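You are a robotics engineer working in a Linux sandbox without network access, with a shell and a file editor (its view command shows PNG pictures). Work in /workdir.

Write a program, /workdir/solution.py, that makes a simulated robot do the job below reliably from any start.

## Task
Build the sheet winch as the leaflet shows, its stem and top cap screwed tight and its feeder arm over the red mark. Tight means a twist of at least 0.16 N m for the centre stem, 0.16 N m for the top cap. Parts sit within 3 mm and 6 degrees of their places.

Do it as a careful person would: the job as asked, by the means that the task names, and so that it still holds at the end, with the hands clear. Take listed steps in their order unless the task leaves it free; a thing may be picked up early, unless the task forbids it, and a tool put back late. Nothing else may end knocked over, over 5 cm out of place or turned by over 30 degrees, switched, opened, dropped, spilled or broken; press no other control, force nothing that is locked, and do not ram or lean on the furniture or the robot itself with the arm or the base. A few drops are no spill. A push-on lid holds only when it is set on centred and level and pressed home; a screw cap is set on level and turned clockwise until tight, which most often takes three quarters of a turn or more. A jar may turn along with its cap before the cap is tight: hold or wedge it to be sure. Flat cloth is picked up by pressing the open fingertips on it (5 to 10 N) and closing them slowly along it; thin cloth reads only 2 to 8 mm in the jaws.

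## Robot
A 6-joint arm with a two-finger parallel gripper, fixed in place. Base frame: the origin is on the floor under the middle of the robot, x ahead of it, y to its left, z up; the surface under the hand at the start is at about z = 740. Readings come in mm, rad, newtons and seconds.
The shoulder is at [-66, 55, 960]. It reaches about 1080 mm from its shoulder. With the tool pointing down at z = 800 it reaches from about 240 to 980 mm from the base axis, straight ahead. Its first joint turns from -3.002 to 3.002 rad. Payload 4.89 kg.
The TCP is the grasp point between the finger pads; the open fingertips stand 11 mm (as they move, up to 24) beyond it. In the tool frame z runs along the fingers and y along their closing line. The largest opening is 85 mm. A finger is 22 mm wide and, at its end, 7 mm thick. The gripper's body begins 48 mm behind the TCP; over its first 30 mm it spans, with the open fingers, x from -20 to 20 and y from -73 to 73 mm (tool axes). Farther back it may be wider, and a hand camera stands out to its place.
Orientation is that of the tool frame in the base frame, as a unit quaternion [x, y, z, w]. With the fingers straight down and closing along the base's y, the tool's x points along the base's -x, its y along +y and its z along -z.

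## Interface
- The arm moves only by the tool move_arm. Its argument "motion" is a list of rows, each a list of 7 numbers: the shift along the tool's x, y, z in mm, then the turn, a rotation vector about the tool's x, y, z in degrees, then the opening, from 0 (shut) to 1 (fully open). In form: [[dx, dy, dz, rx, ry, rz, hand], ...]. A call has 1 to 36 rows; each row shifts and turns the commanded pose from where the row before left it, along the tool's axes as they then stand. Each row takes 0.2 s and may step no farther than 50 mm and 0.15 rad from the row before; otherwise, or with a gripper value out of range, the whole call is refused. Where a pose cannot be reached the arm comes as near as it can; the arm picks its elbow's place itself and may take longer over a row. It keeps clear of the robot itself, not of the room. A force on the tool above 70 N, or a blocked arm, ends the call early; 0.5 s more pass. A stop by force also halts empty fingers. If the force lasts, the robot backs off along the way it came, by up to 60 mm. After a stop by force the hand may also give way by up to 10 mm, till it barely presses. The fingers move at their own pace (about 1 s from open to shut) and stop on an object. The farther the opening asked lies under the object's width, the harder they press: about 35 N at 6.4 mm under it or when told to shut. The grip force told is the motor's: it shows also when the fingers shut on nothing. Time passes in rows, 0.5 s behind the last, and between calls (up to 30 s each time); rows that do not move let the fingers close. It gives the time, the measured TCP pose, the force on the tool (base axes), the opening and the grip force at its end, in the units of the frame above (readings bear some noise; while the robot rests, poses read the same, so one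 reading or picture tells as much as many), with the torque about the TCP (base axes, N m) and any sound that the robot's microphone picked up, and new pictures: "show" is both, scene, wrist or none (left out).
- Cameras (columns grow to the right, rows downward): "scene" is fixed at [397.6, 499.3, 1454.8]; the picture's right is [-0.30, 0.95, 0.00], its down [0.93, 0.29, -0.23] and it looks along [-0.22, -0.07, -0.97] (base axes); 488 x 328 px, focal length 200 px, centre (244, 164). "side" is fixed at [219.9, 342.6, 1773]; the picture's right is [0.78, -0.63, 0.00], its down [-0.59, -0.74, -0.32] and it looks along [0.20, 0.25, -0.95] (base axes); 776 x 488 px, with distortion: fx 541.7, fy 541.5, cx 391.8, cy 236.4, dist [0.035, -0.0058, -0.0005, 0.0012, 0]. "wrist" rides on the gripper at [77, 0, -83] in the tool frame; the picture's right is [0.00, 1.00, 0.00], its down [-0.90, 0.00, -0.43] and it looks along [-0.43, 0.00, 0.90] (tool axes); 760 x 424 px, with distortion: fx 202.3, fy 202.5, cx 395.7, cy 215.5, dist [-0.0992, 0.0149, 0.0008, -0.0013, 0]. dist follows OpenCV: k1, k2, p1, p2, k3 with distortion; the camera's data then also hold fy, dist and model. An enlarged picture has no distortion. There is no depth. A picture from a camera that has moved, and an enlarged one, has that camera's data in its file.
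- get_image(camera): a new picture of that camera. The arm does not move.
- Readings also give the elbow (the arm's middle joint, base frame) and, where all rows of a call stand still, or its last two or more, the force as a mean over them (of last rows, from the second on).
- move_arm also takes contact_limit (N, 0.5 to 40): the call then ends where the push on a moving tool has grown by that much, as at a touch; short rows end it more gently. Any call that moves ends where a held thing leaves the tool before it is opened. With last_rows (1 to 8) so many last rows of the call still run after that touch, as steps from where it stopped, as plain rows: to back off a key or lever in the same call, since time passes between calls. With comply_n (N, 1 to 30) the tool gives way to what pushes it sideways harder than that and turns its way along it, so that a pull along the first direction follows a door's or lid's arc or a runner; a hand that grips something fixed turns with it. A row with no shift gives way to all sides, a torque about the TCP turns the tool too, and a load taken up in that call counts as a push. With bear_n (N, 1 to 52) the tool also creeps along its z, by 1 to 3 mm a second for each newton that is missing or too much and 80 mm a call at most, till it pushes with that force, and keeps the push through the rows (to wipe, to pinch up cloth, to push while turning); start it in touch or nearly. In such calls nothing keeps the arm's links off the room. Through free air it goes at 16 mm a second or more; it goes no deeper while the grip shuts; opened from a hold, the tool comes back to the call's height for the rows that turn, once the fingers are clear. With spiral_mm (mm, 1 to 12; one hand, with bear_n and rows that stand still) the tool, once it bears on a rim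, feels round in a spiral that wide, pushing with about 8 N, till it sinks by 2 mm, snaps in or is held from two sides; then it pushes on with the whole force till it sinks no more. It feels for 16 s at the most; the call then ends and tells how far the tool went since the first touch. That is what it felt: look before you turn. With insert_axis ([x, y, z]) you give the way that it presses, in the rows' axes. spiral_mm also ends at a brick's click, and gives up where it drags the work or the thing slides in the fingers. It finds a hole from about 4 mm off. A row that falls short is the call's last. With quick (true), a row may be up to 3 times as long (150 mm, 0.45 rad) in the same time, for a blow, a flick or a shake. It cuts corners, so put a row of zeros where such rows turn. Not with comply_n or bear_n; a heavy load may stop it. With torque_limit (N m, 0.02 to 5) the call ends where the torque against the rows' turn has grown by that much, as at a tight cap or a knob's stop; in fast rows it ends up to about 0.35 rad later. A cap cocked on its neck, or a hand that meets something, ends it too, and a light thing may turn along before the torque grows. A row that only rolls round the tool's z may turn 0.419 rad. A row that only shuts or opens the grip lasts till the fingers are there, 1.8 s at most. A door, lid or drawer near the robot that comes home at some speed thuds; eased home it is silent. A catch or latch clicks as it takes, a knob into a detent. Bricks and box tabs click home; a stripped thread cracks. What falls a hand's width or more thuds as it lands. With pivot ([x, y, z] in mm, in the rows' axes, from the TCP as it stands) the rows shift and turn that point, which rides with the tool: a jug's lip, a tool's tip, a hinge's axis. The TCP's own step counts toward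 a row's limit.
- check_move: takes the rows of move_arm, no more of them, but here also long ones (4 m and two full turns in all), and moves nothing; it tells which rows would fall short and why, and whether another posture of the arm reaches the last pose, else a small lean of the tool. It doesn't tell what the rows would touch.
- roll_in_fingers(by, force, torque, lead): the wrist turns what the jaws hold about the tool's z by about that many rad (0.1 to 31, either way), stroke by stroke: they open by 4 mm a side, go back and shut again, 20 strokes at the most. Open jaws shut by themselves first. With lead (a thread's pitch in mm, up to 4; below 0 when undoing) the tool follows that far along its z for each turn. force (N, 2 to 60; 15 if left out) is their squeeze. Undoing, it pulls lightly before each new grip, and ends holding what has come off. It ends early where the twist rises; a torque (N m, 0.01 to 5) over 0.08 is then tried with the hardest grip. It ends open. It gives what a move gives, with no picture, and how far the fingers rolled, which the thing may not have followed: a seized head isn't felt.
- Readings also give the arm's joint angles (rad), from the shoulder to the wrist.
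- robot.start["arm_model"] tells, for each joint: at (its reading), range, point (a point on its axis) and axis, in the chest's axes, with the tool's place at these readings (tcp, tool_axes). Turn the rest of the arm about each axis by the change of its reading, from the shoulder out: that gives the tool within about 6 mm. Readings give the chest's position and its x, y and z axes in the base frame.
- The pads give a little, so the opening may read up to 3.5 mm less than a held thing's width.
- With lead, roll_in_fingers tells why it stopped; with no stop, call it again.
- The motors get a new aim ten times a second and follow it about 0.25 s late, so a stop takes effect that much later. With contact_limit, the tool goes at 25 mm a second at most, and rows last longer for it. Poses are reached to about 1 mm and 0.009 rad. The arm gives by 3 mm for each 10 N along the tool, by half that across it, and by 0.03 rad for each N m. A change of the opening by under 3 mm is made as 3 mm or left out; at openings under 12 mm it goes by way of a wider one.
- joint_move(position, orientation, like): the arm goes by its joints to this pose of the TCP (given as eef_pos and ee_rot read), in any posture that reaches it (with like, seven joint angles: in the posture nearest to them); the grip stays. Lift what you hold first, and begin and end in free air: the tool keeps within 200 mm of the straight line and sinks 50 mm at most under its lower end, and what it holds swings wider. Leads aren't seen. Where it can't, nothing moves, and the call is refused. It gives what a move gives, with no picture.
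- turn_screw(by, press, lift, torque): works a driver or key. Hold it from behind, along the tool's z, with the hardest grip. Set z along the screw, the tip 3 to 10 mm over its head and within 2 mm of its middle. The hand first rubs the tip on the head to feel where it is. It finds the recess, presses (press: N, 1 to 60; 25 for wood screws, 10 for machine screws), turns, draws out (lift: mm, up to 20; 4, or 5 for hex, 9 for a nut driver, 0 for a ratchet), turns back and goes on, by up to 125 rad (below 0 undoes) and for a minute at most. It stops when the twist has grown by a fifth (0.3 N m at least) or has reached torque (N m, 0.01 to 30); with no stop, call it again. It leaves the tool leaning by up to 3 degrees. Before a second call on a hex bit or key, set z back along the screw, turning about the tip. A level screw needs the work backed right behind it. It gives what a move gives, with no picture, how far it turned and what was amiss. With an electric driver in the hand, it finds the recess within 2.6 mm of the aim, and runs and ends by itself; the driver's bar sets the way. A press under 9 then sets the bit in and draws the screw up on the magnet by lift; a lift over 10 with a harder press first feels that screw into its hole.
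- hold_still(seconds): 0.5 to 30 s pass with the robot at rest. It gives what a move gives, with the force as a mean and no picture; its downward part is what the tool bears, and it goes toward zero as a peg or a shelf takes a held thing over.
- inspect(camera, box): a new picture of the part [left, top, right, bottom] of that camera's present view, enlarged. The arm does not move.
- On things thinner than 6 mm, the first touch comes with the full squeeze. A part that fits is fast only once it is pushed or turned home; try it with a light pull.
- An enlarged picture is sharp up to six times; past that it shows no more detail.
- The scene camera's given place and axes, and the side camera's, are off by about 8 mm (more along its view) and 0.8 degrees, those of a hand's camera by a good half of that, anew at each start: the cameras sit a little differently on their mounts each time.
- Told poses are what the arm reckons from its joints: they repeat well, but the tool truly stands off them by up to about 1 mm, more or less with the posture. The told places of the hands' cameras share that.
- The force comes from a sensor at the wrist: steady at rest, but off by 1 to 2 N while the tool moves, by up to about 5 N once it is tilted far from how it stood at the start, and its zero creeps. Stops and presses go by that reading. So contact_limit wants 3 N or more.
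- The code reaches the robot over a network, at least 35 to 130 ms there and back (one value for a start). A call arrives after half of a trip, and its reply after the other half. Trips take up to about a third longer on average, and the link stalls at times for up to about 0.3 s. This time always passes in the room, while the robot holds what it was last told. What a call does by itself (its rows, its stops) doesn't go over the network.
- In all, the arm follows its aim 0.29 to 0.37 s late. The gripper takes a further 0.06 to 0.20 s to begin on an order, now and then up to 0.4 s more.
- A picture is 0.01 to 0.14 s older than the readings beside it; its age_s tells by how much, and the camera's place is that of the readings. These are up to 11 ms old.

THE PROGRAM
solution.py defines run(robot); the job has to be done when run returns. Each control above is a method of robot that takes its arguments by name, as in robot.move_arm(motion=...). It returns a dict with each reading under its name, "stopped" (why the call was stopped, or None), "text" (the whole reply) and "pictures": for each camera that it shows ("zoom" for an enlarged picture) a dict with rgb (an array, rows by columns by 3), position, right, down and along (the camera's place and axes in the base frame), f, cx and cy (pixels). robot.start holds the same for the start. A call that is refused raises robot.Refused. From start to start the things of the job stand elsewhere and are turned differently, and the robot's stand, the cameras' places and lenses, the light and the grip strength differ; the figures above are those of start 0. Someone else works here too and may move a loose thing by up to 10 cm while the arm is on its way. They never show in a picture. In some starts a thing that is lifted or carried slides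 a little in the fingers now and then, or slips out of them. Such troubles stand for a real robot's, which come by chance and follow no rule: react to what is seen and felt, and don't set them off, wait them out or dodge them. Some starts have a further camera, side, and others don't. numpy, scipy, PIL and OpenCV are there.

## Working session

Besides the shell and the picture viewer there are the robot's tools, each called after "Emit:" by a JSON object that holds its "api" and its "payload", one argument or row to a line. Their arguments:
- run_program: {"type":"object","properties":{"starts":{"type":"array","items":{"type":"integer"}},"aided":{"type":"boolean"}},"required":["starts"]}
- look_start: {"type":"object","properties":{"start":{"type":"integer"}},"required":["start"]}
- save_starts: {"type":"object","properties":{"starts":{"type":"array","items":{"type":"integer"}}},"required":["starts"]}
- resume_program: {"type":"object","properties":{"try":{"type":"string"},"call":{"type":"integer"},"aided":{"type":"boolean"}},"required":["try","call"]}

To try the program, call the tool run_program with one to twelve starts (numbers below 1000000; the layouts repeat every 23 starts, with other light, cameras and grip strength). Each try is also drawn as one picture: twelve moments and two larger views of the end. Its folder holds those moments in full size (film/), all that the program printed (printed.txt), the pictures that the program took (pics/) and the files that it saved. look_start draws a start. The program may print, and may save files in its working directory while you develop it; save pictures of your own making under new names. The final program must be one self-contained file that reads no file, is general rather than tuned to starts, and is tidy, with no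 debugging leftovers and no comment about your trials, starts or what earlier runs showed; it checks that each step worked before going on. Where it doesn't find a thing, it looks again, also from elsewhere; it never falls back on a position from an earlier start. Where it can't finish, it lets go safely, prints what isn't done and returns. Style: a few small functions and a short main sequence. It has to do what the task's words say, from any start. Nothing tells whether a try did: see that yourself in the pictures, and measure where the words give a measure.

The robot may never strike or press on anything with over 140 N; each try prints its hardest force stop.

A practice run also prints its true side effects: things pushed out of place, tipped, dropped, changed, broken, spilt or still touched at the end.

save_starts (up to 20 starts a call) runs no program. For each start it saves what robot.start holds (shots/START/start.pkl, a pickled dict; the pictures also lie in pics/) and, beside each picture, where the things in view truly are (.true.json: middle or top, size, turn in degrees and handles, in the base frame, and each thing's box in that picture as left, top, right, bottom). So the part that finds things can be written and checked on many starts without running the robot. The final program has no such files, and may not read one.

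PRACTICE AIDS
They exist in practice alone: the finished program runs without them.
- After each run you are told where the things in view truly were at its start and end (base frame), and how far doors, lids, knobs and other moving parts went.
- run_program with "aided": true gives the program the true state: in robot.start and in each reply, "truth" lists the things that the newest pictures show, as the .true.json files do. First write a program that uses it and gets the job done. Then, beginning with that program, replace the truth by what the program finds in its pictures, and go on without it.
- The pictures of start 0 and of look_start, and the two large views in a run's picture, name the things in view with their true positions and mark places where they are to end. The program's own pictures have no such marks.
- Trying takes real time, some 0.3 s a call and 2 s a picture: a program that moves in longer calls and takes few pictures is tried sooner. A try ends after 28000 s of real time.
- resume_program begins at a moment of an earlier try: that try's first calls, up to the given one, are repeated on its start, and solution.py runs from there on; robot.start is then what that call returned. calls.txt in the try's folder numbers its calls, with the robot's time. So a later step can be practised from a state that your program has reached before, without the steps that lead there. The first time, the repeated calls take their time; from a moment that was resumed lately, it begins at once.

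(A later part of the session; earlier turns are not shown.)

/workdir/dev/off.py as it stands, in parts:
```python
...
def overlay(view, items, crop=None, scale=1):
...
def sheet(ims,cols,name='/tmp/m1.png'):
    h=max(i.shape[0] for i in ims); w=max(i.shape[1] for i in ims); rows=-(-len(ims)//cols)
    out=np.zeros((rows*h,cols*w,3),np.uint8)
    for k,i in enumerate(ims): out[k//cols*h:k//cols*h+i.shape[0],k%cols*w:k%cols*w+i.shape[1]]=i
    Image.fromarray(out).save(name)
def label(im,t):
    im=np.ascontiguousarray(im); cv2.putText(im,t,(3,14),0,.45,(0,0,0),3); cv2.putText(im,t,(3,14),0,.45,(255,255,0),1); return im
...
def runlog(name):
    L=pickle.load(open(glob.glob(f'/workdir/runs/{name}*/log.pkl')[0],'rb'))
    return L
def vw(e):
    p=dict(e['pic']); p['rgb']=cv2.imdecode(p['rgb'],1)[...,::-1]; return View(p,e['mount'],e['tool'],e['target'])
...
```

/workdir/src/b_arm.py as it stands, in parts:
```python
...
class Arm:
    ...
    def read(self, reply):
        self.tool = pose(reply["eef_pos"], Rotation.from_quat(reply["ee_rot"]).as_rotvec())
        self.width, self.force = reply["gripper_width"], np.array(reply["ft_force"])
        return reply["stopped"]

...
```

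```bash
cd /workdir; for n in 5 8; do echo ==== $n; grep -v '^\.\.\.' runs/014_start$n/printed.txt | cut -c1-260; done
```

```text
==== 5
[    5     9] base [300.4 595.3 762. ]
[   29    49] calibrated [303.8 601.1 762. ] -45.13 [-1.6  2.6  2.7] [-0.39, 0.17, 0.29]
[   47   217] survey missing [] leaflet True
[   82   248] == 0 gear pin at [454.7 597.4 753.5] tilt 0 true-est [ 0.3 -0.4  0.5] tilt 0 yaw -99.0 z [740.0, 769.0]
[   92   260]   picked lean -0.0 open 26 w 12.1 roll -0.07 grasp [ 0.1  0.1 38.7] score 0.66 true-est [ 0.2 -0.5 -0.3] tilt 0 yaw -99.0 z [740.0, 769.0]
[   97   269]   in hand: moved [-1.2  0.3 -0.3] lean -0.6 share 0.78/0.78 true-est [ 1.3 -1.4  0.2] tilt 0 yaw -24.0 z [783.0, 812.0]
[  105   282]   released z 788.5 F [0.2 0.2 0.1]
[  110   291]   check 0.81 [-0.1  0.3  0.9] [0.1 0.4 0. ] true-est [ 0.4 -0.2 -0.5] tilt 0 yaw -24.0 z [752.0, 781.0]
[  116   298] == 1 gear pin at [264.5 776.7 754. ] tilt 0 true-est [0.5 0.3 0. ] tilt 0 yaw -93.0 z [740.0, 769.0]
[  130   315]   picked lean 0.0 open 26 w 12.1 roll -0.08 grasp [ 0.  -0.  38.7] score 0.74 true-est [ 0.5  0.3 -1. ] tilt 0 yaw -93.0 z [740.0, 769.0]
[  135   324]   in hand: moved [-1.1  0.2 -0.6] lean -0.2 share 0.81/0.81 true-est [ 1.1 -0.9  0.3] tilt 0 yaw -26.0 z [782.0, 811.0]
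[  142   333]     stop: stopped in row 5: touch F [ 0.  -0.1 -0.5] T [0.06, 0.01, -0.02] z 799.4 w 11.5 
[  146   341]   in hand: moved [ 0.3 -0.1  0.2] lean -0.3 share 0.81/0.82 true-est [ 0.7 -0.9  0.2] tilt 0 yaw -26.0 z [780.0, 809.0]
[  148   343]     stop: stopped in row 2: the held thing left the tool; the commanded pose is now the measured one F [-0.8 -0.5  2.9] T [0.02, 0.01, 0.0] z 804.5 w 0.0 
[  148   343] !! TROUBLE the arm was stopped on its way
the arm was stopped on its way
[  149   344]   released z 804.4 F [-0.1  0.2  0.6]
[  167   414] survey missing [] leaflet True
[  222   518] survey missing [] leaflet True
[  272   606] survey missing [] leaflet True
[  305   636] !! TROUBLE the gear pin was not found
the gear pin was not found



[  305   636] end 1
==== 8
[    5     9] base [479.5 423.  762. ]
[   31    48] calibrated [479.4 424.4 762. ] -44.92 [-0.5  0.4  3.4] [0.07, 0.2, -0.04]
[   51   205] survey missing [] leaflet True
[   85   232] == 0 gear pin at [267.  606.5 753.4] tilt 0 true-est [ 1.  -0.5  0.6] tilt 0 yaw 60.0 z [740.0, 769.0]
[  100   254]   picked lean 0.1 open 26 w 11.6 roll -0.02 grasp [ 0.3 -0.3 38.1] score 0.65 true-est [ 1.6 -0.4 -0.9] tilt 0 yaw 60.0 z [740.0, 769.0]
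[  106   268]   in hand: moved [-0.7 -0.5 -0.4] lean -0.4 share 0.66/0.66 true-est [ 0.1 -0.1  0.1] tilt 0 yaw -45.0 z [782.0, 811.0]
[  110   276]   released z 788.0 F [-0.3  0.1  0.6]
[  116   285]   check 0.84 [-0.1 -0.4  2.2] [ 0.3  1.  -0. ] true-est [ 0.7 -0.5 -0.5] tilt 0 yaw -45.0 z [752.0, 781.0]
[  118   289] == 1 gear pin at [521.  604.3 753.9] tilt 0 true-est [ 1.  -0.3  0.1] tilt 0 yaw -167.0 z [740.0, 769.0]
[  134   307]   picked lean 0.0 open 26 w 12.0 roll 0.22 grasp [-0.3  0.6 38.1] score 0.66 true-est [ 1.2 -0.4 -0.6] tilt 0 yaw -167.0 z [740.0, 769.0]
[  139   318]   in hand: moved [-0.8  0.4 -0.4] lean -0.4 share 0.63/0.63 true-est [ 0.3 -0.2  0.3] tilt 0 yaw 118.0 z [781.0, 810.0]
[  148   332]   released z 789.7 F [ 0.  -0.1  0.2]
[  153   341]   check 0.77 [-0.4 -0.7  1.4] [-0.2  0.6 -0. ] true-est [ 0.5 -0.2 -0.5] tilt 0 yaw 118.0 z [752.0, 781.0]
[  158   348] == 2 gear at [209.  616.1 747.6] tilt 0 true-est [ 1.  -0.1 -0.6] tilt 0 yaw -126.0 z [740.0, 754.0]
[  172   364] !! TROUBLE the fingers did not close on the gear
the fingers did not close on the gear
[  178   372] == 2 gear at [317.8 582.3 747.3] tilt 0 true-est [ 1.2 -0.3 -0.3] tilt 0 yaw -9.0 z [740.0, 754.0]
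[  188   384]   picked lean 0.1 open 42.5 w 28.0 roll 0.07 grasp [-0.5 -0.  26.7] score 0.72 true-est [ 1.4 -0.2 -1. ] tilt 0 yaw -9.0 z [740.0, 754.0]
[  192   394]   in hand: moved [ 0.   0.4 -0.5] lean 0.7 share 0.71/0.72 true-est [ 1.  -0.8 -0.9] tilt 0 yaw -84.0 z [800.0, 814.0]
[  199   408]     stop: stopped in row 9: touch F [-0.3  0.4  0.8] T [-0.02, -0.04, 0.0] z 789.2 w 28.0 
[  200   410]   released z 789.2 F [-0.1 -0.2  0.5]
[  205   420]   check 0.68 [ 0.1 -0.4  0.7] [ 0.1 -1.8 -0. ] true-est [1.7 0.5 0. ] tilt 0 yaw -84.0 z [762.0, 776.0]
[  210   425] == 3 gear at [203.7 555.1 747.6] tilt 0 true-est [ 1.3  0.9 -0.6] tilt 0 yaw -140.0 z [740.0, 754.0]
[  222   442]   picked lean -0.1 open 42.5 w 28.4 roll 0.03 grasp [ 0.5  0.1 26.8] score 0.78 true-est [ 1.2  0.6 -0.9] tilt 0 yaw -140.0 z [740.0, 754.0]
[  226   451]   in hand: moved [ 0.1 -0.3 -0.6] lean 0.6 share 0.72/0.72 true-est [ 1.4 -0.5 -1.4] tilt 0 yaw 146.0 z [799.0, 814.0]
[  237   467]     stop: stopped in row 9: touch F [-0.7 -0.4  1. ] T [0.08, -0.1, 0.0] z 789.2 w 28.4 
[  238   469]   released z 789.3 F [-0.8 -0.3  0.9]
[  244   477]   check 0.60 [0.2 0.  1.4] [ 1.3 -1.1 -0. ] true-est [ 1.5 -0.2  0. ] tilt 0 yaw 130.0 z [762.0, 776.0]
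[  247   481] == 4 centre stem at [498.2 532.7 762.5] tilt 93 true-est [ 0.8 -0.7 -0.5] tilt 92 yaw 77.0 z [732.0, 793.0]
[  264   503]   picked lean -45.3 open 40.4 w 26.7 roll -2.11 grasp [-11.7   0.2  77.1] score 0.70 true-est [ 1.4 -0.9 -1.5] tilt 92 yaw 77.0 z [732.0, 793.0]
[  271   521]   in hand: moved [-1.   0.5  1.2] lean -43.9 share 0.60/0.62 true-est [ 0.  0. -1.] tilt 1 yaw 34.0 z [797.0, 924.0]
[  276   530]     stop: stopped in row 8: touch F [-1.4  2.8 -2.3] T [-0.43, -0.33, 0.07] z 844.9 w 26.7 
[  277   532]   released z 845.1 F [-2.9  2.2  1.7]
[  285   631]     roll: fingers rolled: 18.326 | strokes: 7
[  351   658]     roll: fingers rolled: 0.332 | strokes: 2 | stopped: the twist at the wrist rose to the torque asked for
[  372   658]     stop: the twist at the wrist rose to the torque asked for F [-0.1 -0.5 -0.1] T [0.08, -0.03, -0.01] z 884.7 w 41.6 
[  377   667]   check 0.34 [0.6 0.2 1. ] [ 0.2 -0.2 -0. ] true-est [ 1.6 -0.4  0. ] tilt 0 yaw 34.0 z [762.0, 888.0]
[  381   672] == 5 main shaft at [403.6 666.6 807.8] tilt 0 true-est [ 1.4 -0.6 -0.8] tilt 0 yaw -51.0 z [744.0, 871.0]
[  391   685]   picked lean 0.2 open 36.8 w 22.0 roll 0.04 grasp [  0.4   0.2 139.9] score 0.78 true-est [ 1.4 -0.5 -0.9] tilt 0 yaw -51.0 z [744.0, 871.0]
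[  394   695]   in hand: moved [ 0.1 -0.4  0.2] lean 0.0 share 0.76/0.76 true-est [ 1.  -0.3 -0.1] tilt 0 yaw -66.0 z [906.0, 1034.0]
[  411   725]   released z 914.4 F [-0.1 -0.5  0.4]
[  416   733]   check 0.38 [ 0.1 -0.2  0.1] [ 0.1 -0.  -0. ] true-est [ 0.6 -0.4 -1.5] tilt 0 yaw -66.0 z [774.0, 901.0]
[  419   738] == 6 drum washer at [330.7 505.6 756.8] tilt 0 true-est [ 1.3  0.4 -0.8] tilt 0 yaw -49.0 z [754.0, 758.0]
[  428   753]   picked lean 0.1 open 61 w 46.8 roll -0.03 grasp [-0.3  0.  21.8] score 0.74 true-est [ 1.4  0.5 -1.3] tilt 0 yaw -49.0 z [754.0, 758.0]
[  431   762]   in hand: moved [-2.1  0.6  1.2] lean 0.9 share 0.55/0.55 true-est [ 1.  -0.  -0.1] tilt 0 yaw -64.0 z [919.0, 923.0]
[  440   780]     stop: stopped in row 22: touch F [ 0.6  0.1 -0.8] T [0.18, -0.09, 0.0] z 870.4 w 46.8 
[  444   789]   in hand: moved [-0.3  0.2  0. ] lean 0.2 share 0.49/0.54 true-est [ 1.4 -1.   0.1] tilt 2 yaw -64.0 z [920.0, 926.0]
[  457   807]   released z 859.3 F [-0.4 -0.3  0.2]
[  462   813]   check 0.28 [0.7 0.1 1.8] [-0.   0.4 -0. ] true-est [ 1.6 -0.4  0. ] tilt 0 yaw -63.0 z [788.0, 792.0]
[  466   816] == 7 bearing at [442.  794.1 748.9] tilt 0 true-est [1.  0.9 1.1] tilt 0 yaw -74.0 z [740.0, 760.0]
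[  478   829]   picked lean 0.2 open 51.7 w 37.7 roll -0.08 grasp [ 0.  -0.2 28.1] score 0.48 true-est [ 1.  -0.1  0.5] tilt 0 yaw -74.0 z [740.0, 760.0]
[  483   836]   in hand: moved [-0.6  0.2 -0.2] lean 3.3 share 0.34/0.49 true-est [ 0.5 -0.   1.2] tilt 0 yaw -104.0 z [923.0, 943.0]
[  496   855]   released z 858.9 F [-0.4 -0.8 -0.1]
[  500   862]   check 0.23 [0.3 0.  1.5] [ 0.3  0.6 -0. ] true-est [ 0.6 -0.4  0. ] tilt 0 yaw -103.0 z [792.0, 812.0]
[  504   866] == 8 red spacer at [207.5 423.  745. ] tilt 0 true-est [0.5 0.  1. ] tilt 0 yaw 128.0 z [740.0, 752.0]
[  515   879]   picked lean -0.1 open 50.4 w 36.4 roll 0.06 grasp [-0.4  0.3 25. ] score 0.82 true-est [ 1.   0.6 -0.9] tilt 0 yaw 128.0 z [740.0, 752.0]
[  519   888]   in hand: moved [-1.6  0.8 -0.7] lean 1.5 share 0.58/0.58 true-est [ 0.  -0.9  0.8] tilt 0 yaw 113.0 z [921.0, 934.0]
[  527   907]   released z 860.5 F [-1.1 -0.7  0.2]
[  532   915]   check 0.27 [-0.   0.   1.2] [ 0.  1. -0.] true-est [ 1.6 -0.4  0. ] tilt 0 yaw 116.0 z [812.0, 824.0]
[  536   921] == 9 bearing at [190.8 798.5 749.9] tilt 0 true-est [1.2 0.5 0.1] tilt 0 yaw 86.0 z [740.0, 760.0]
[  548   940]     stop: stopped in row 4: the held thing left the tool; the commanded pose is now the measured one F [-0.3 -0.7 -0.3] T [0.1, -0.05, -0.01] z 804.1 w 26.0 
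[  548   940] !! TROUBLE the arm was stopped on its way
the arm was stopped on its way
[  549   942]   released z 804.0 F [-0.1 -0.8 -0.5]
[  571  1008] survey missing [] leaflet True
[  592  1034] == 9 bearing at [189.9 798.8 750. ] tilt 0 true-est [1.1 0.2 0. ] tilt 0 yaw 88.0 z [740.0, 760.0]
[  604  1052]   picked lean 0.2 open 51.7 w 37.7 roll 0.02 grasp [ 0.8 -0.1 28.8] score 0.64 true-est [ 1.1  0.3 -0.5] tilt 0 yaw 88.0 z [740.0, 760.0]
[  608  1061]   in hand: moved [ 0.6 -0.2 -1.3] lean -0.3 share 0.61/0.62 true-est [ 1.6 -0.2 -0.7] tilt 0 yaw 43.0 z [922.0, 942.0]
[  616  1075]   released z 862.2 F [ 0.3 -0.6  0. ]
[  621  1082]   check 0.23 [-0.3  0.1  2.1] [-0.1 -0.4 -0. ] true-est [1.6 0.6 0. ] tilt 0 yaw 46.0 z [824.0, 844.0]
[  626  1087] == 10 drum at [858.4 264.2 795.7] tilt 0 true-est [ 0.6 -0.2 -0.7] tilt 0 yaw 8.0 z [740.0, 850.0]
[  639  1099]   picked lean -0.2 open 54 w 40.0 roll -0.01 grasp [ -0.1  -0.  112.4] score 0.65 true-est [ 0.9 -0.  -1.4] tilt 0 yaw 8.0 z [740.0, 850.0]
[  643  1108]   in hand: moved [-0.6  0.3 -0.8] lean -0.1 share 0.65/0.65 true-est [ 1.7  0.2 -1.7] tilt 0 yaw 38.0 z [920.0, 1031.0]
[  659  1135]     stop: stopped in row 13: touch F [ 0.3 -0.4 -2.3] T [0.08, 0.0, 0.02] z 875.8 w 40.0 
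[  660  1139]   released z 875.6 F [ 0.1 -0.5  0.4]
[  665  1148]   check 0.35 [-0.1 -0.5  1. ] [ 0.  0. -0.] true-est [1.6 0.6 0. ] tilt 0 yaw 38.0 z [763.0, 873.0]
[  668  1151] == 11 lower jaw at [344.7 354.5 745.2] tilt 0 true-est [ 1.3  0.5 -1.2] tilt 0 yaw 26.0 z [740.0, 749.0]
[  677  1160]   picked lean -0.1 open 84 w 69.6 roll 0.07 grasp [ 0.2  0.2 17.9] score 0.69 true-est [ 1.2  0.4 -1.7] tilt 0 yaw 26.0 z [740.0, 749.0]
[  681  1167]   in hand: moved [-0.2  0.4 -0.6] lean 0.0 share 0.53/0.53 true-est [ 1.9 -0.1 -0.8] tilt 0 yaw 26.0 z [920.0, 929.0]
[  687  1181]     stop: stopped in row 20: touch F [-0.2 -0.5  0.6] T [0.08, -0.08, 0.03] z 867.9 w 69.6 
[  689  1184]   released z 867.9 F [-0.1 -0.5  0.2]
[  694  1191]   check 0.33 [-0.  -0.1  1.1] [-0.1 -0.4 -0. ] true-est [ 1.6 -0.4 -0.5] tilt 0 yaw 26.0 z [850.0, 859.0]
[  697  1196] == 12 stripper ring at [666.5 243.2 745.3] tilt 0 true-est [ 1.5 -0.2 -2.3] tilt 0 yaw 65.0 z [740.0, 746.0]
[  711  1213] !! TROUBLE the fingers did not close on the stripper ring
the fingers did not close on the stripper ring
[  714  1216] == 12 stripper ring at [666.6 243.1 745.3] tilt 0 true-est [ 1.4 -0.1 -2.3] tilt 0 yaw 65.0 z [740.0, 746.0]
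[  728  1228] !! TROUBLE the fingers did not close on the stripper ring
the fingers did not close on the stripper ring
[  730  1231] == 12 stripper ring at [666.6 247.2 744.6] tilt 0 true-est [ 1.4 -0.2 -1.6] tilt 0 yaw 66.0 z [740.0, 746.0]
[  743  1246]     stop: stopped in row 1: the held thing left the tool; the commanded pose is now the measured one F [-0.7 -1.2  0.8] T [0.14, -0.1, 0.03] z 768.0 w 39.6 
[  743  1246] !! TROUBLE the arm was stopped on its way
the arm was stopped on its way
[  744  1247]   released z 768.0 F [-0.3 -1.   0.1]
[  765  1290] survey missing [] leaflet True
[  783  1301] == 12 stripper ring at [666.6 256.3 745.5] tilt 0 true-est [ 1.4 -0.3 -2.5] tilt 0 yaw 68.0 z [740.0, 746.0]
[  796  1315]   picked lean 0.0 open 65.6 w 51.9 roll 0.02 grasp [ 0.2  0.2 21.8] score 0.71 true-est [ 1.4 -0.8 -1.9] tilt 0 yaw 68.0 z [740.0, 746.0]
[  798  1318]     stop: stopped in row 7: the held thing left the tool; the commanded pose is now the measured one F [ 0.4 -1.1  0. ] T [0.14, 0.03, 0.0] z 942.0 w 39.6 ['heard: thud']
[  798  1318] !! TROUBLE the arm was stopped on its way
the arm was stopped on its way
[  800  1319]   released z 942.1 F [ 0.6 -0.4  0.2]
[  820  1361] survey missing [] leaflet True
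[  838  1375] == 12 stripper ring at [653.9 311.8 744.8] tilt 0 true-est [ 1.1  0.2 -1.8] tilt 180 yaw -59.0 z [740.0, 746.0]
[  847  1385]     stop: stopped in row 1: the held thing left the tool; the commanded pose is now the measured one F [ 0.4 -0.7  0.5] T [0.08, 0.04, 0.02] z 763.5 w 39.6 
[  848  1386] !! TROUBLE the fingers did not close on the stripper ring
the fingers did not close on the stripper ring



[  848  1386] end 12
```

```bash
cd /workdir; for n in 9 11; do echo ==== $n; grep -v '^\.\.\.' runs/014_start$n/printed.txt | cut -c1-260; done; ls runs/014_start9 runs/014_start9/film
```

```text
==== 9
[    5    10] base [587.2 105.1 762. ]
[   30    49] calibrated [589.3 109.5 762. ] -89.93 [ 0.5  1.7 -3.3] [0.0, 0.59, 0.24]
[   49   157] survey missing [] leaflet True
[   81   188] == 0 gear pin at [671.4 547.5 753.4] tilt 0 true-est [0.6 0.5 0.6] tilt 0 yaw 113.0 z [740.0, 769.0]
[   98   214]   picked lean 0.1 open 26 w 12.0 roll 0.04 grasp [ 0.5  0.1 38. ] score 0.49 true-est [ 0.6  0.1 -0.5] tilt 0 yaw 113.0 z [740.0, 769.0]
[  104   227]   in hand: moved [-0.7 -0.5 -0.6] lean -2.7 share 0.27/0.46 true-est [0.  0.3 0.6] tilt 0 yaw -10.0 z [782.0, 811.0]
[  113   242]     stop: stopped in row 6: touch F [0.  0.2 0.7] T [0.0, -0.04, 0.01] z 789.0 w 11.6 
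[  114   244]   released z 789.0 F [0.1 0.  0.8]
[  119   252]   check 0.79 [-0.2  0.1  1.5] [-0.2  0.5 -0. ] true-est [ 0.6  0.1 -0.5] tilt 0 yaw -10.0 z [752.0, 781.0]
[  124   259] == 1 gear pin at [739.9 205.  754.3] tilt 0 true-est [ 1.1  1.  -0.3] tilt 0 yaw 7.0 z [740.0, 769.0]
[  134   276]   picked lean -0.1 open 26 w 11.6 roll -0.07 grasp [-0.2 -0.2 38.1] score 0.58 true-est [ 1.2  1.  -1.2] tilt 0 yaw 7.0 z [740.0, 769.0]
[  139   287]   in hand: moved [-0.8  0.3 -0.5] lean -0.5 share 0.80/0.80 true-est [-0.   0.1 -0.2] tilt 0 yaw 82.0 z [781.0, 810.0]
[  142   293]     stop: stopped in row 6: touch F [ 0.  -0.2  1.2] T [0.03, -0.04, 0.01] z 789.7 w 11.6 
[  143   294]   released z 789.7 F [-0.2 -0.2  0.8]
[  148   301]   check 0.86 [-0.2  0.4  0.7] [ 0.1  0.7 -0. ] true-est [ 0.7 -0.  -0.5] tilt 0 yaw 83.0 z [752.0, 781.0]
[  152   305] == 2 gear at [633.1 400.6 747.6] tilt 0 true-est [ 0.9  0.4 -0.6] tilt 0 yaw -109.0 z [740.0, 754.0]
[  165   325]   picked lean 0.1 open 42.5 w 28.4 roll -1.5 grasp [ 0.3 -0.1 27.4] score 0.73 true-est [ 0.9  0.3 -0.8] tilt 0 yaw -109.0 z [740.0, 754.0]
[  170   335]   in hand: moved [0.2 0.3 0.1] lean 1.2 share 0.72/0.72 true-est [ 0.2 -0.6 -0.7] tilt 0 yaw -139.0 z [800.0, 814.0]
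[  178   349]     stop: stopped in row 9: touch F [ 0.3 -0.1  0.8] T [0.0, 0.02, 0.02] z 789.9 w 28.4 
[  180   350]   released z 790.0 F [0.2 0.3 1. ]
[  185   359]   check 0.74 [-0.5  0.1  0. ] [ 0.2 -1.3 -0. ] true-est [1.6 0.1 0. ] tilt 0 yaw -139.0 z [762.0, 776.0]
[  189   364] == 3 gear at [580.7 496.  748. ] tilt 0 true-est [ 1.3 -0.  -1. ] tilt 0 yaw -170.0 z [740.0, 754.0]
[  204   381]   picked lean 0.0 open 42.5 w 28.4 roll 0.05 grasp [-0.1  0.5 26.3] score 0.76 true-est [ 1.1  0.  -0.4] tilt 0 yaw -170.0 z [740.0, 754.0]
[  205   383]     stop: stopped in row 4: the held thing left the tool; the commanded pose is now the measured one F [-0.1  0.2  0.3] T [-0.04, 0.0, 0.01] z 923.7 w 16.4 
[  205   383] !! TROUBLE the arm was stopped on its way
the arm was stopped on its way
[  206   384]   released z 924.2 F [0.3 0.1 0.6]
[  226   447] survey missing [] leaflet True
[  272   535] survey missing [] leaflet True
[  298   559] == 3 gear at [634.1 424.7 747.9] tilt 0 true-est [-74.1 101.3   6.1] tilt 90 yaw -143.0 z [736.0, 773.0]
[  303   566] !! TROUBLE the gear is not where it was
the gear is not where it was
[  306   571] == 3 gear at [634.  424.5 748.6] tilt 0 true-est [-74.  101.5   5.4] tilt 90 yaw -143.0 z [736.0, 773.0]
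[  310   579] !! TROUBLE the gear is not where it was
the gear is not where it was
[  313   583] == 3 gear at [633.6 424.6 749.3] tilt 0 true-est [-73.6 101.4   4.7] tilt 90 yaw -143.0 z [736.0, 773.0]
[  317   591] !! TROUBLE the gear is not where it was
the gear is not where it was
[  320   594] == 3 gear at [633.7 424.5 749.7] tilt 0 true-est [-73.7 101.5   4.3] tilt 90 yaw -143.0 z [736.0, 773.0]
[  324   601] !! TROUBLE the gear is not where it was
the gear is not where it was



[  324   601] end 3
==== 11
[    5    10] base [483.2 493.6 762. ]
[   32    53] calibrated [479.6 495.  762. ] -44.94 [-0.2 -0.4  0.1] [0.31, 0.5, 0.33]
[   53   201] survey missing [] leaflet True
[   90   231] == 0 gear pin at [664.8 517.8 753.6] tilt 0 true-est [1.2 0.2 0.4] tilt 0 yaw 114.0 z [740.0, 769.0]
[  106   250]   picked lean 0.3 open 26 w 11.8 roll 0.02 grasp [ 0.3  0.1 38.9] score 0.67 true-est [ 0.9 -0.4  0. ] tilt 0 yaw 114.0 z [740.0, 769.0]
[  110   260]   in hand: moved [ 0.2  0.  -1.1] lean 0.1 share 0.86/0.86 true-est [ 0.4  0.4 -0.5] tilt 1 yaw 54.0 z [783.0, 812.0]
[  120   274]   released z 789.7 F [-0.2 -0.1  0.3]
[  126   283]   check 0.82 [-0.6 -0.3  0.9] [0.2 0.7 0. ] true-est [ 1.5 -0.2 -0.5] tilt 0 yaw 39.0 z [752.0, 781.0]
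[  130   288] == 1 gear pin at [452.9 942.3 755. ] tilt 0 true-est [ 1.1 -0.3 -1. ] tilt 0 yaw 82.0 z [740.0, 769.0]
[  146   304]   picked lean -30.1 open 26 w 11.8 roll -0.0 grasp [-3.  -5.6 40.7] score 0.94 true-est [ 1.3 -0.8 -1. ] tilt 0 yaw 82.0 z [740.0, 769.0]
[  151   312]   in hand: moved [ 0.4 -0.4 -0.2] lean -29.9 share 0.89/0.90 true-est [ 1.5 -0.7 -1.1] tilt 0 yaw 8.0 z [780.0, 809.0]
[  158   322]   released z 793.7 F [ 0.4 -0.7  0.5]
[  164   332]   check 0.78 [0.2 0.  0.9] [-0.2 -0.3  0. ] true-est [ 1.3  0.1 -0.5] tilt 0 yaw 8.0 z [752.0, 781.0]
[  167   336] == 2 gear at [550.4 586.2 747.1] tilt 0 true-est [ 0.6 -0.2 -0.1] tilt 0 yaw 35.0 z [740.0, 754.0]
[  182   357]   picked lean 0.2 open 42.5 w 28.5 roll -0.0 grasp [-0.1 -0.  26.6] score 0.77 true-est [ 0.7 -0.6  0. ] tilt 0 yaw 35.0 z [740.0, 754.0]
[  187   366]   in hand: moved [-0.2 -0.  -0.2] lean 0.6 share 0.82/0.82 true-est [ 0.7  0.3 -0.4] tilt 0 yaw -25.0 z [800.0, 814.0]
[  193   374]   released z 788.8 F [-0.2  0.   0.1]
[  199   381]   check 0.66 [-0.  -0.6  0.4] [1.4 0.1 0. ] true-est [0.5 0.8 0. ] tilt 0 yaw -25.0 z [762.0, 776.0]
[  202   386] == 3 gear at [747.1 485.6 747.2] tilt 0 true-est [ 0.9 -0.6 -0.2] tilt 0 yaw 146.0 z [740.0, 754.0]
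[  215   404]   picked lean 0.0 open 42.5 w 28.5 roll -0.07 grasp [ 0.  -0.4 25.8] score 0.76 true-est [ 0.6 -1.3 -0.1] tilt 0 yaw 146.0 z [740.0, 754.0]
[  218   410]     stop: stopped in row 10: the held thing left the tool; the commanded pose is now the measured one F [ 0.1 -0.5  0.3] T [0.07, 0.0, 0.02] z 945.5 w 16.3 ['heard: thud']
[  218   410] !! TROUBLE the arm was stopped on its way
the arm was stopped on its way
[  220   412]   released z 945.0 F [ 0.  -0.3  0.1]
[  241   484] survey missing [] leaflet True
[  273   514] == 3 gear at [483.6 499.5 746.9] tilt 0 true-est [ 17.4 -24.5  22.1] tilt 0 yaw -25.0 z [762.0, 776.0]
[  273   517] !! TROUBLE the hand can't get at the gear
the hand can't get at the gear
[  279   524] == 3 gear at [483.1 499.6 747.1] tilt 0 true-est [ 17.9 -24.6  21.9] tilt 0 yaw -25.0 z [762.0, 776.0]
[  279   529] !! TROUBLE the hand can't get at the gear
the hand can't get at the gear
[  285   535] == 3 gear at [482.9 499.8 746.9] tilt 0 true-est [ 18.1 -24.8  22.1] tilt 0 yaw -25.0 z [762.0, 776.0]
[  285   538] !! TROUBLE the hand can't get at the gear
the hand can't get at the gear
[  291   544] == 3 gear at [483.1 499.7 746.8] tilt 0 true-est [ 17.9 -24.7  22.2] tilt 0 yaw -25.0 z [762.0, 776.0]
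[  291   548] !! TROUBLE the hand can't get at the gear
the hand can't get at the gear



[  291   548] end 3
runs/014_start9:
calls.txt
film
film.png
log.pkl
pics
printed.txt
solution.py

runs/014_start9/film:
00_0s.png
01_20s.png
02_35s.png
03_81s.png
04_104s.png
05_117s.png
06_139s.png
07_159s.png
08_189s.png
09_223s.png
10_266s.png
11_324s.png
```

```bash
cd /workdir; for n in 1 2 3 4 6 7 10; do echo ==== $n; grep -v '^\.\.\.' runs/014_start$n/printed.txt | grep -B1 -A2 -E 'TROUBLE|left the' | cut -c1-220; done; for n in 1 2 3 4 6 7 10; do echo $n inhand $(grep -c 'in hand' runs/014_start$n/printed.txt) ; tail -1 runs/014_start$n/printed.txt; done
```

```text
==== 1
==== 2
[  235   447]   picked lean -75.0 open 40.4 w 26.6 roll -0.32 grasp [-21.2   0.1  68.9] score 0.80 true-est [-0.5 -1.   0.8] tilt 96 yaw 116.0 z [728.0, 792.0]
[  235   447] !! TROUBLE the centre stem has to be turned round first
the centre stem has to be turned round first
[  244   465]     stop: stopped in row 9: touch F [ 0.5  0.4 -2.4] T [-0.08, 0.04, 0.04] z 779.2 w 26.6 
==== 3
[  539   863] == 10 drum at [719.7 316.4 795.7] tilt 0 true-est [-0.7  0.6 -0.7] tilt 0 yaw -140.0 z [740.0, 850.0]
[  542   869] !! TROUBLE the drum is not where it was
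the drum is not where it was
[  548   881] == 10 drum at [755.5 366.3 795.4] tilt 0 true-est [-0.5  0.7 -0.4] tilt 0 yaw -139.0 z [740.0, 850.0]
==== 4
[  662  1083]   picked lean 0.2 open 65.6 w 52.0 roll -0.03 grasp [-0.6 -0.2 22.4] score 0.71 true-est [-0.7  0.3 -1.5] tilt 0 yaw -121.0 z [740.0, 746.0]
[  666  1090]     stop: stopped in row 18: the held thing left the tool; the commanded pose is now the measured one F [-0.4 -0.3  0.9] T [0.04, -0.03, -0.03] z 945.5 w 39.2 
[  666  1090] !! TROUBLE the arm was stopped on its way
the arm was stopped on its way
[  668  1092]     stop:  F [-0.6  0.1  0.2] T [-0.01, -0.07, -0.03] z 945.4 w 59.2 ['heard: thud']
==== 6
[  235   469]   picked lean -105.1 open 40.4 w 26.8 roll -0.31 grasp [-25.5   0.3  56.5] score 0.61 true-est [ 1.8 -2.1  0.6] tilt 96 yaw 118.0 z [728.0, 791.0]
[  235   469] !! TROUBLE the centre stem has to be turned round first
the centre stem has to be turned round first
[  244   488]     stop: stopped in row 9: touch F [-1.1 -0.7 -2. ] T [0.12, -0.11, 0.03] z 783.1 w 26.8 
--
[  249   495] == 4 centre stem at [202.5 436.7 759.1] tilt 96 true-est [ 0.5 -1.7 -0.1] tilt 96 yaw 61.0 z [725.0, 794.0]
[  261   510]     stop: stopped in row 4: the held thing left the tool; the commanded pose is now the measured one F [1.  2.  1.2] T [-0.17, -0.05, 0.23] z 805.8 w 14.3 
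[  261   510] !! TROUBLE the arm was stopped on its way
the arm was stopped on its way
[  262   511]   released z 805.8 F [1.2 2.  1.2]
--
[  731  1194] == 12 stripper ring at [703.8 357.1 744.5] tilt 0 true-est [ 0.2 -1.1 -1.5] tilt 0 yaw 99.0 z [740.0, 746.0]
[  740  1204]     stop: stopped in row 1: the held thing left the tool; the commanded pose is now the measured one F [-0.9 -0.3  1.5] T [0.05, -0.12, -0.02] z 767.7 w 39.5 
[  741  1206] !! TROUBLE the fingers did not close on the stripper ring
the fingers did not close on the stripper ring
[  744  1209] == 12 stripper ring at [708.1 349.1 744.5] tilt 0 true-est [ 0.9 -1.1 -1.5] tilt 0 yaw 97.0 z [740.0, 746.0]
[  758  1225] !! TROUBLE the fingers did not close on the stripper ring
the fingers did not close on the stripper ring
[  760  1228] == 12 stripper ring at [710.4 345.1 744.4] tilt 0 true-est [ 0.6 -1.1 -1.4] tilt 0 yaw 96.0 z [740.0, 746.0]
--
[  826  1311] == 14 feeder arm at [424.8 802.6 752.3] tilt 17 true-est [ 0.5 -0.8 -1. ] tilt 19 yaw -11.0 z [720.0, 768.0]
[  842  1326]     stop: stopped in row 4: the held thing left the tool; the commanded pose is now the measured one F [-0.3 -0.3 -0.5] T [0.01, -0.04, -0.04] z 807.3 w 35.1 
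[  842  1326] !! TROUBLE the arm was stopped on its way
the arm was stopped on its way
[  843  1327]   released z 807.3 F [-0.2 -0.2 -0.7]
==== 7
[  404   713]   picked lean -0.0 open 61 w 46.7 roll -0.09 grasp [ 0.2  0.2 22.2] score 0.75 true-est [ 1.3 -0.4 -0.6] tilt 0 yaw -54.0 z [754.0, 758.0]
[  407   718]     stop: stopped in row 8: the held thing left the tool; the commanded pose is now the measured one F [0.  0.  0.1] T [-0.01, 0.01, 0.0] z 943.4 w 35.6 ['heard: thud']
[  407   718] !! TROUBLE the arm was stopped on its way
the arm was stopped on its way
[  408   720]   released z 943.3 F [-0.3  0.1 -0.1]
--
[  451   797] == 6 drum washer at [312.3 489.4 744.6] tilt 0 true-est [ 1.7 -0.4 -2.6] tilt 180 yaw -131.0 z [740.0, 744.0]
[  462   808] !! TROUBLE the fingers did not close on the drum washer
the fingers did not close on the drum washer
[  466   812] == 6 drum washer at [313.8 492.1 742.5] tilt 0 true-est [ 2.2  0.9 -0.5] tilt 180 yaw -130.0 z [740.0, 744.0]
==== 10
[  654  1077] == 11 lower jaw at [749.7 340.  745. ] tilt 0 true-est [ 0.3 -0.  -1. ] tilt 0 yaw -132.0 z [740.0, 749.0]
[  660  1085] !! TROUBLE the lower jaw is not where it was
the lower jaw is not where it was
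[  667  1095] == 11 lower jaw at [792.2 417.7 744.9] tilt 0 true-est [-0.2  0.3 -0.9] tilt 0 yaw -131.0 z [740.0, 749.0]
--
[  707  1151] == 12 stripper ring at [607.8 539.7 743.6] tilt 0 true-est [-0.8  0.3 -0.6] tilt 0 yaw 39.0 z [740.0, 746.0]
[  718  1165]     stop: stopped in row 4: the held thing left the tool; the commanded pose is now the measured one F [-0.7 -0.2  0.3] T [0.03, -0.13, -0.02] z 796.4 w 39.1 
[  718  1165] !! TROUBLE the arm was stopped on its way
the arm was stopped on its way
[  720  1166]   released z 796.6 F [-0.9 -0.1  0.2]
1 inhand 18
[  838  1531] end 16
2 inhand 16
[  852  1441] end 16
3 inhand 17
[  836  1421] end 16
4 inhand 19
[  922  1566] end 16
6 inhand 17
[ 1042  1729] end 16
7 inhand 18
[  925  1638] end 16
10 inhand 18
[  989  1677] end 16
```

```bash
cd /workdir; for n in 1 2 3 4 5 6 7 8 9 10 11; do echo == $n; awk '/== /{name=$0; sub(/.*== /,"",name); sub(/ at .*/,"",name); c=0} /in hand/{c++; if(c>1) print name, "retry", c, prev; } /stop:/{prev=$0}' runs/014_start$n/printed.txt | cut -c1-200; done; cat runs/014_start*/printed.txt | grep 'in hand' | sed 's/.*moved \[//; s/\].*//' | awk '{m=sqrt($1*$1+$2*$2+$3*$3); if(m>2.5) print $0}'
```

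```text
== 1
0 gear pin retry 2 [  108   270]     stop: stopped in row 5: touch F [-0.1 -1.1 -0.1] T [0.07, -0.04, 0.02] z 798.3 w 11.7 
6 drum washer retry 2 [  414   749]     stop: stopped in row 14: touch F [ 3.5  1.6 -1.6] T [0.06, -0.04, 0.05] z 894.4 w 46.9 
== 2
== 3
0 gear pin retry 2 [  107   257]     stop: stopped in row 4: touch F [0.7 1.2 0.5] T [-0.18, -0.02, 0.01] z 799.0 w 12.0 
== 4
0 gear pin retry 2 [  110   263]     stop: stopped in row 5: touch F [-0.8  0.1 -0.1] T [0.07, 0.09, 0.0] z 799.2 w 11.6 
4 centre stem retry 2 [  260   495]     stop: stopped in row 5: touch F [-1.4  0.7 -3.3] T [-0.06, -0.16, -0.03] z 852.6 w 26.8 
6 drum washer retry 2 [  443   740]     stop: stopped in row 20: touch F [ 0.9  0.6 -1. ] T [0.03, -0.05, 0.02] z 877.7 w 46.8 
== 5
1 gear pin retry 2 [  142   333]     stop: stopped in row 5: touch F [ 0.  -0.1 -0.5] T [0.06, 0.01, -0.02] z 799.4 w 11.5 
== 6
10 drum retry 2 [  666  1102]     stop: stopped in row 4: touch F [-1.1 -0.7 -5.3] T [0.1, -0.17, -0.01] z 912.2 w 39.5 
== 7
6 drum washer retry 2 [  486   836]     stop: stopped in row 13: touch F [ 1.4 -1.2 -0.7] T [-0.02, 0.01, 0.0] z 904.7 w 46.5 
8 red spacer retry 2 [  568   981]     stop: stopped in row 12: touch F [ 2.7  2.1 -1.8] T [0.01, -0.01, -0.02] z 903.1 w 36.1 
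== 8
6 drum washer retry 2 [  440   780]     stop: stopped in row 22: touch F [ 0.6  0.1 -0.8] T [0.18, -0.09, 0.0] z 870.4 w 46.8 
== 9
== 10
6 drum washer retry 2 [  448   758]     stop: stopped in row 24: touch F [ 1.1  3.  -1.4] T [0.07, -0.16, 0.02] z 865.1 w 46.7 
6 drum washer retry 3 [  459   772]     stop: stopped in row 12: touch F [-0.3  0.6 -0.2] T [0.02, -0.12, 0.0] z 902.1 w 46.7 
== 11
 2.  -0.3 -1.7
 0.7 -0.3  3. 
 1.8 -0.2  4.5
 2.1 -0.4 -3. 
-3.  -0.4  1. 
```

```bash
cd /workdir; cat > dev/t18.py <<'E'
exec(open('dev/off.py').read())
ims=[]
for run,name,t0,t1 in (('014_start7','drum washer',390,470),('014_start8','stripper ring',780,850)):
    L=runlog(run)
    for e in L:
        if t0<=e['t']<=t1 and e['tag'] in('pick','regard'):
            v=vw(e); t=[t for t in e['truth'] if t['name']==name]
            if t: ims.append(label(overlay(v,[],(np.array(t[0]['centre'],float),32,380),2),f"{e['tag']} {e['t']:.0f} tilt {t[0]['tilt']}"))
sheet(ims,4); print(len(ims))
E
python dev/t18.py
```

```text
4
```

View /tmp/m1.png

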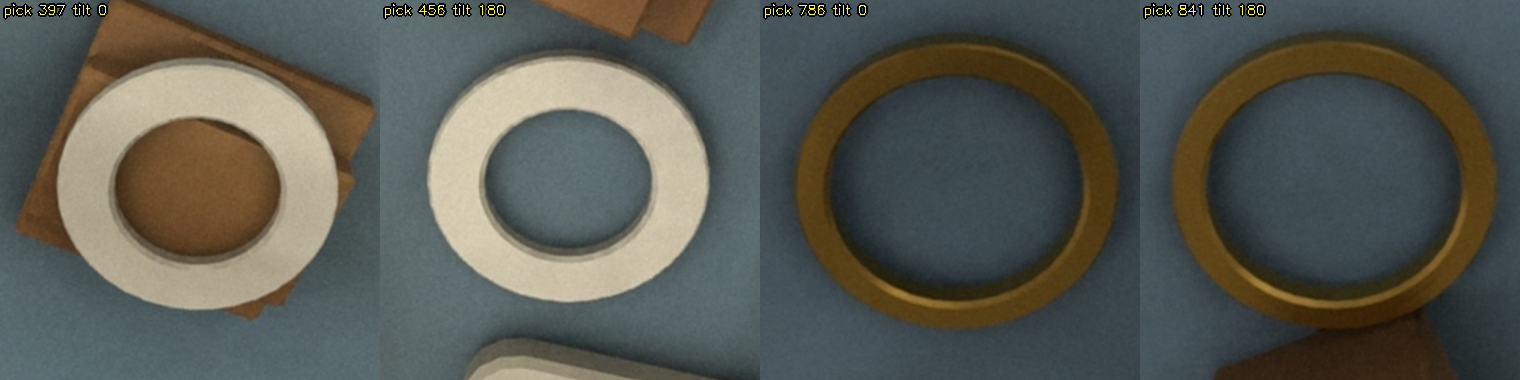

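```bash
cd /workdir; cat > dev/t18.py <<'E'
exec(open('dev/off.py').read())
ims=[]
for run,name,t0,t1 in (('014_start7','drum washer',390,470),('014_start8','stripper ring',780,850)):
    L=runlog(run)
    for e in L:
        if t0<=e['t']<=t1 and e['tag'] in('pick',):
            v=vw(e); t=[t for t in e['truth'] if t['name']==name]
            if t: 
                im=overlay(v,[],(np.array(t[0]['centre'],float),28,760),4)
                ims.append(label(np.clip(im[:380]*1.25,0,255).astype(np.uint8),f"{e['tag']} {e['t']:.0f} tilt {t[0]['tilt']}")); print(t[0])
sheet(ims,2); print(len(ims))
E
python dev/t18.py
```

```text
{'name': 'drum washer', 'centre': [263.0, 522.0, 756.0], 'size': [47.0, 47.0, 4.0], 'yaw': -54.0, 'tilt': 0, 'foot_top_z': [754.0, 758.0]}
{'name': 'drum washer', 'centre': [314.0, 489.0, 742.0], 'size': [47.0, 47.0, 4.0], 'yaw': -131.0, 'tilt': 180, 'foot_top_z': [740.0, 744.0]}
{'name': 'stripper ring', 'centre': [668.0, 256.0, 743.0], 'size': [52.0, 52.0, 6.0], 'yaw': 68.0, 'tilt': 0, 'foot_top_z': [740.0, 746.0]}
{'name': 'stripper ring', 'centre': [655.0, 312.0, 743.0], 'size': [52.0, 52.0, 6.0], 'yaw': -59.0, 'tilt': 180, 'foot_top_z': [740.0, 746.0]}
4
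```

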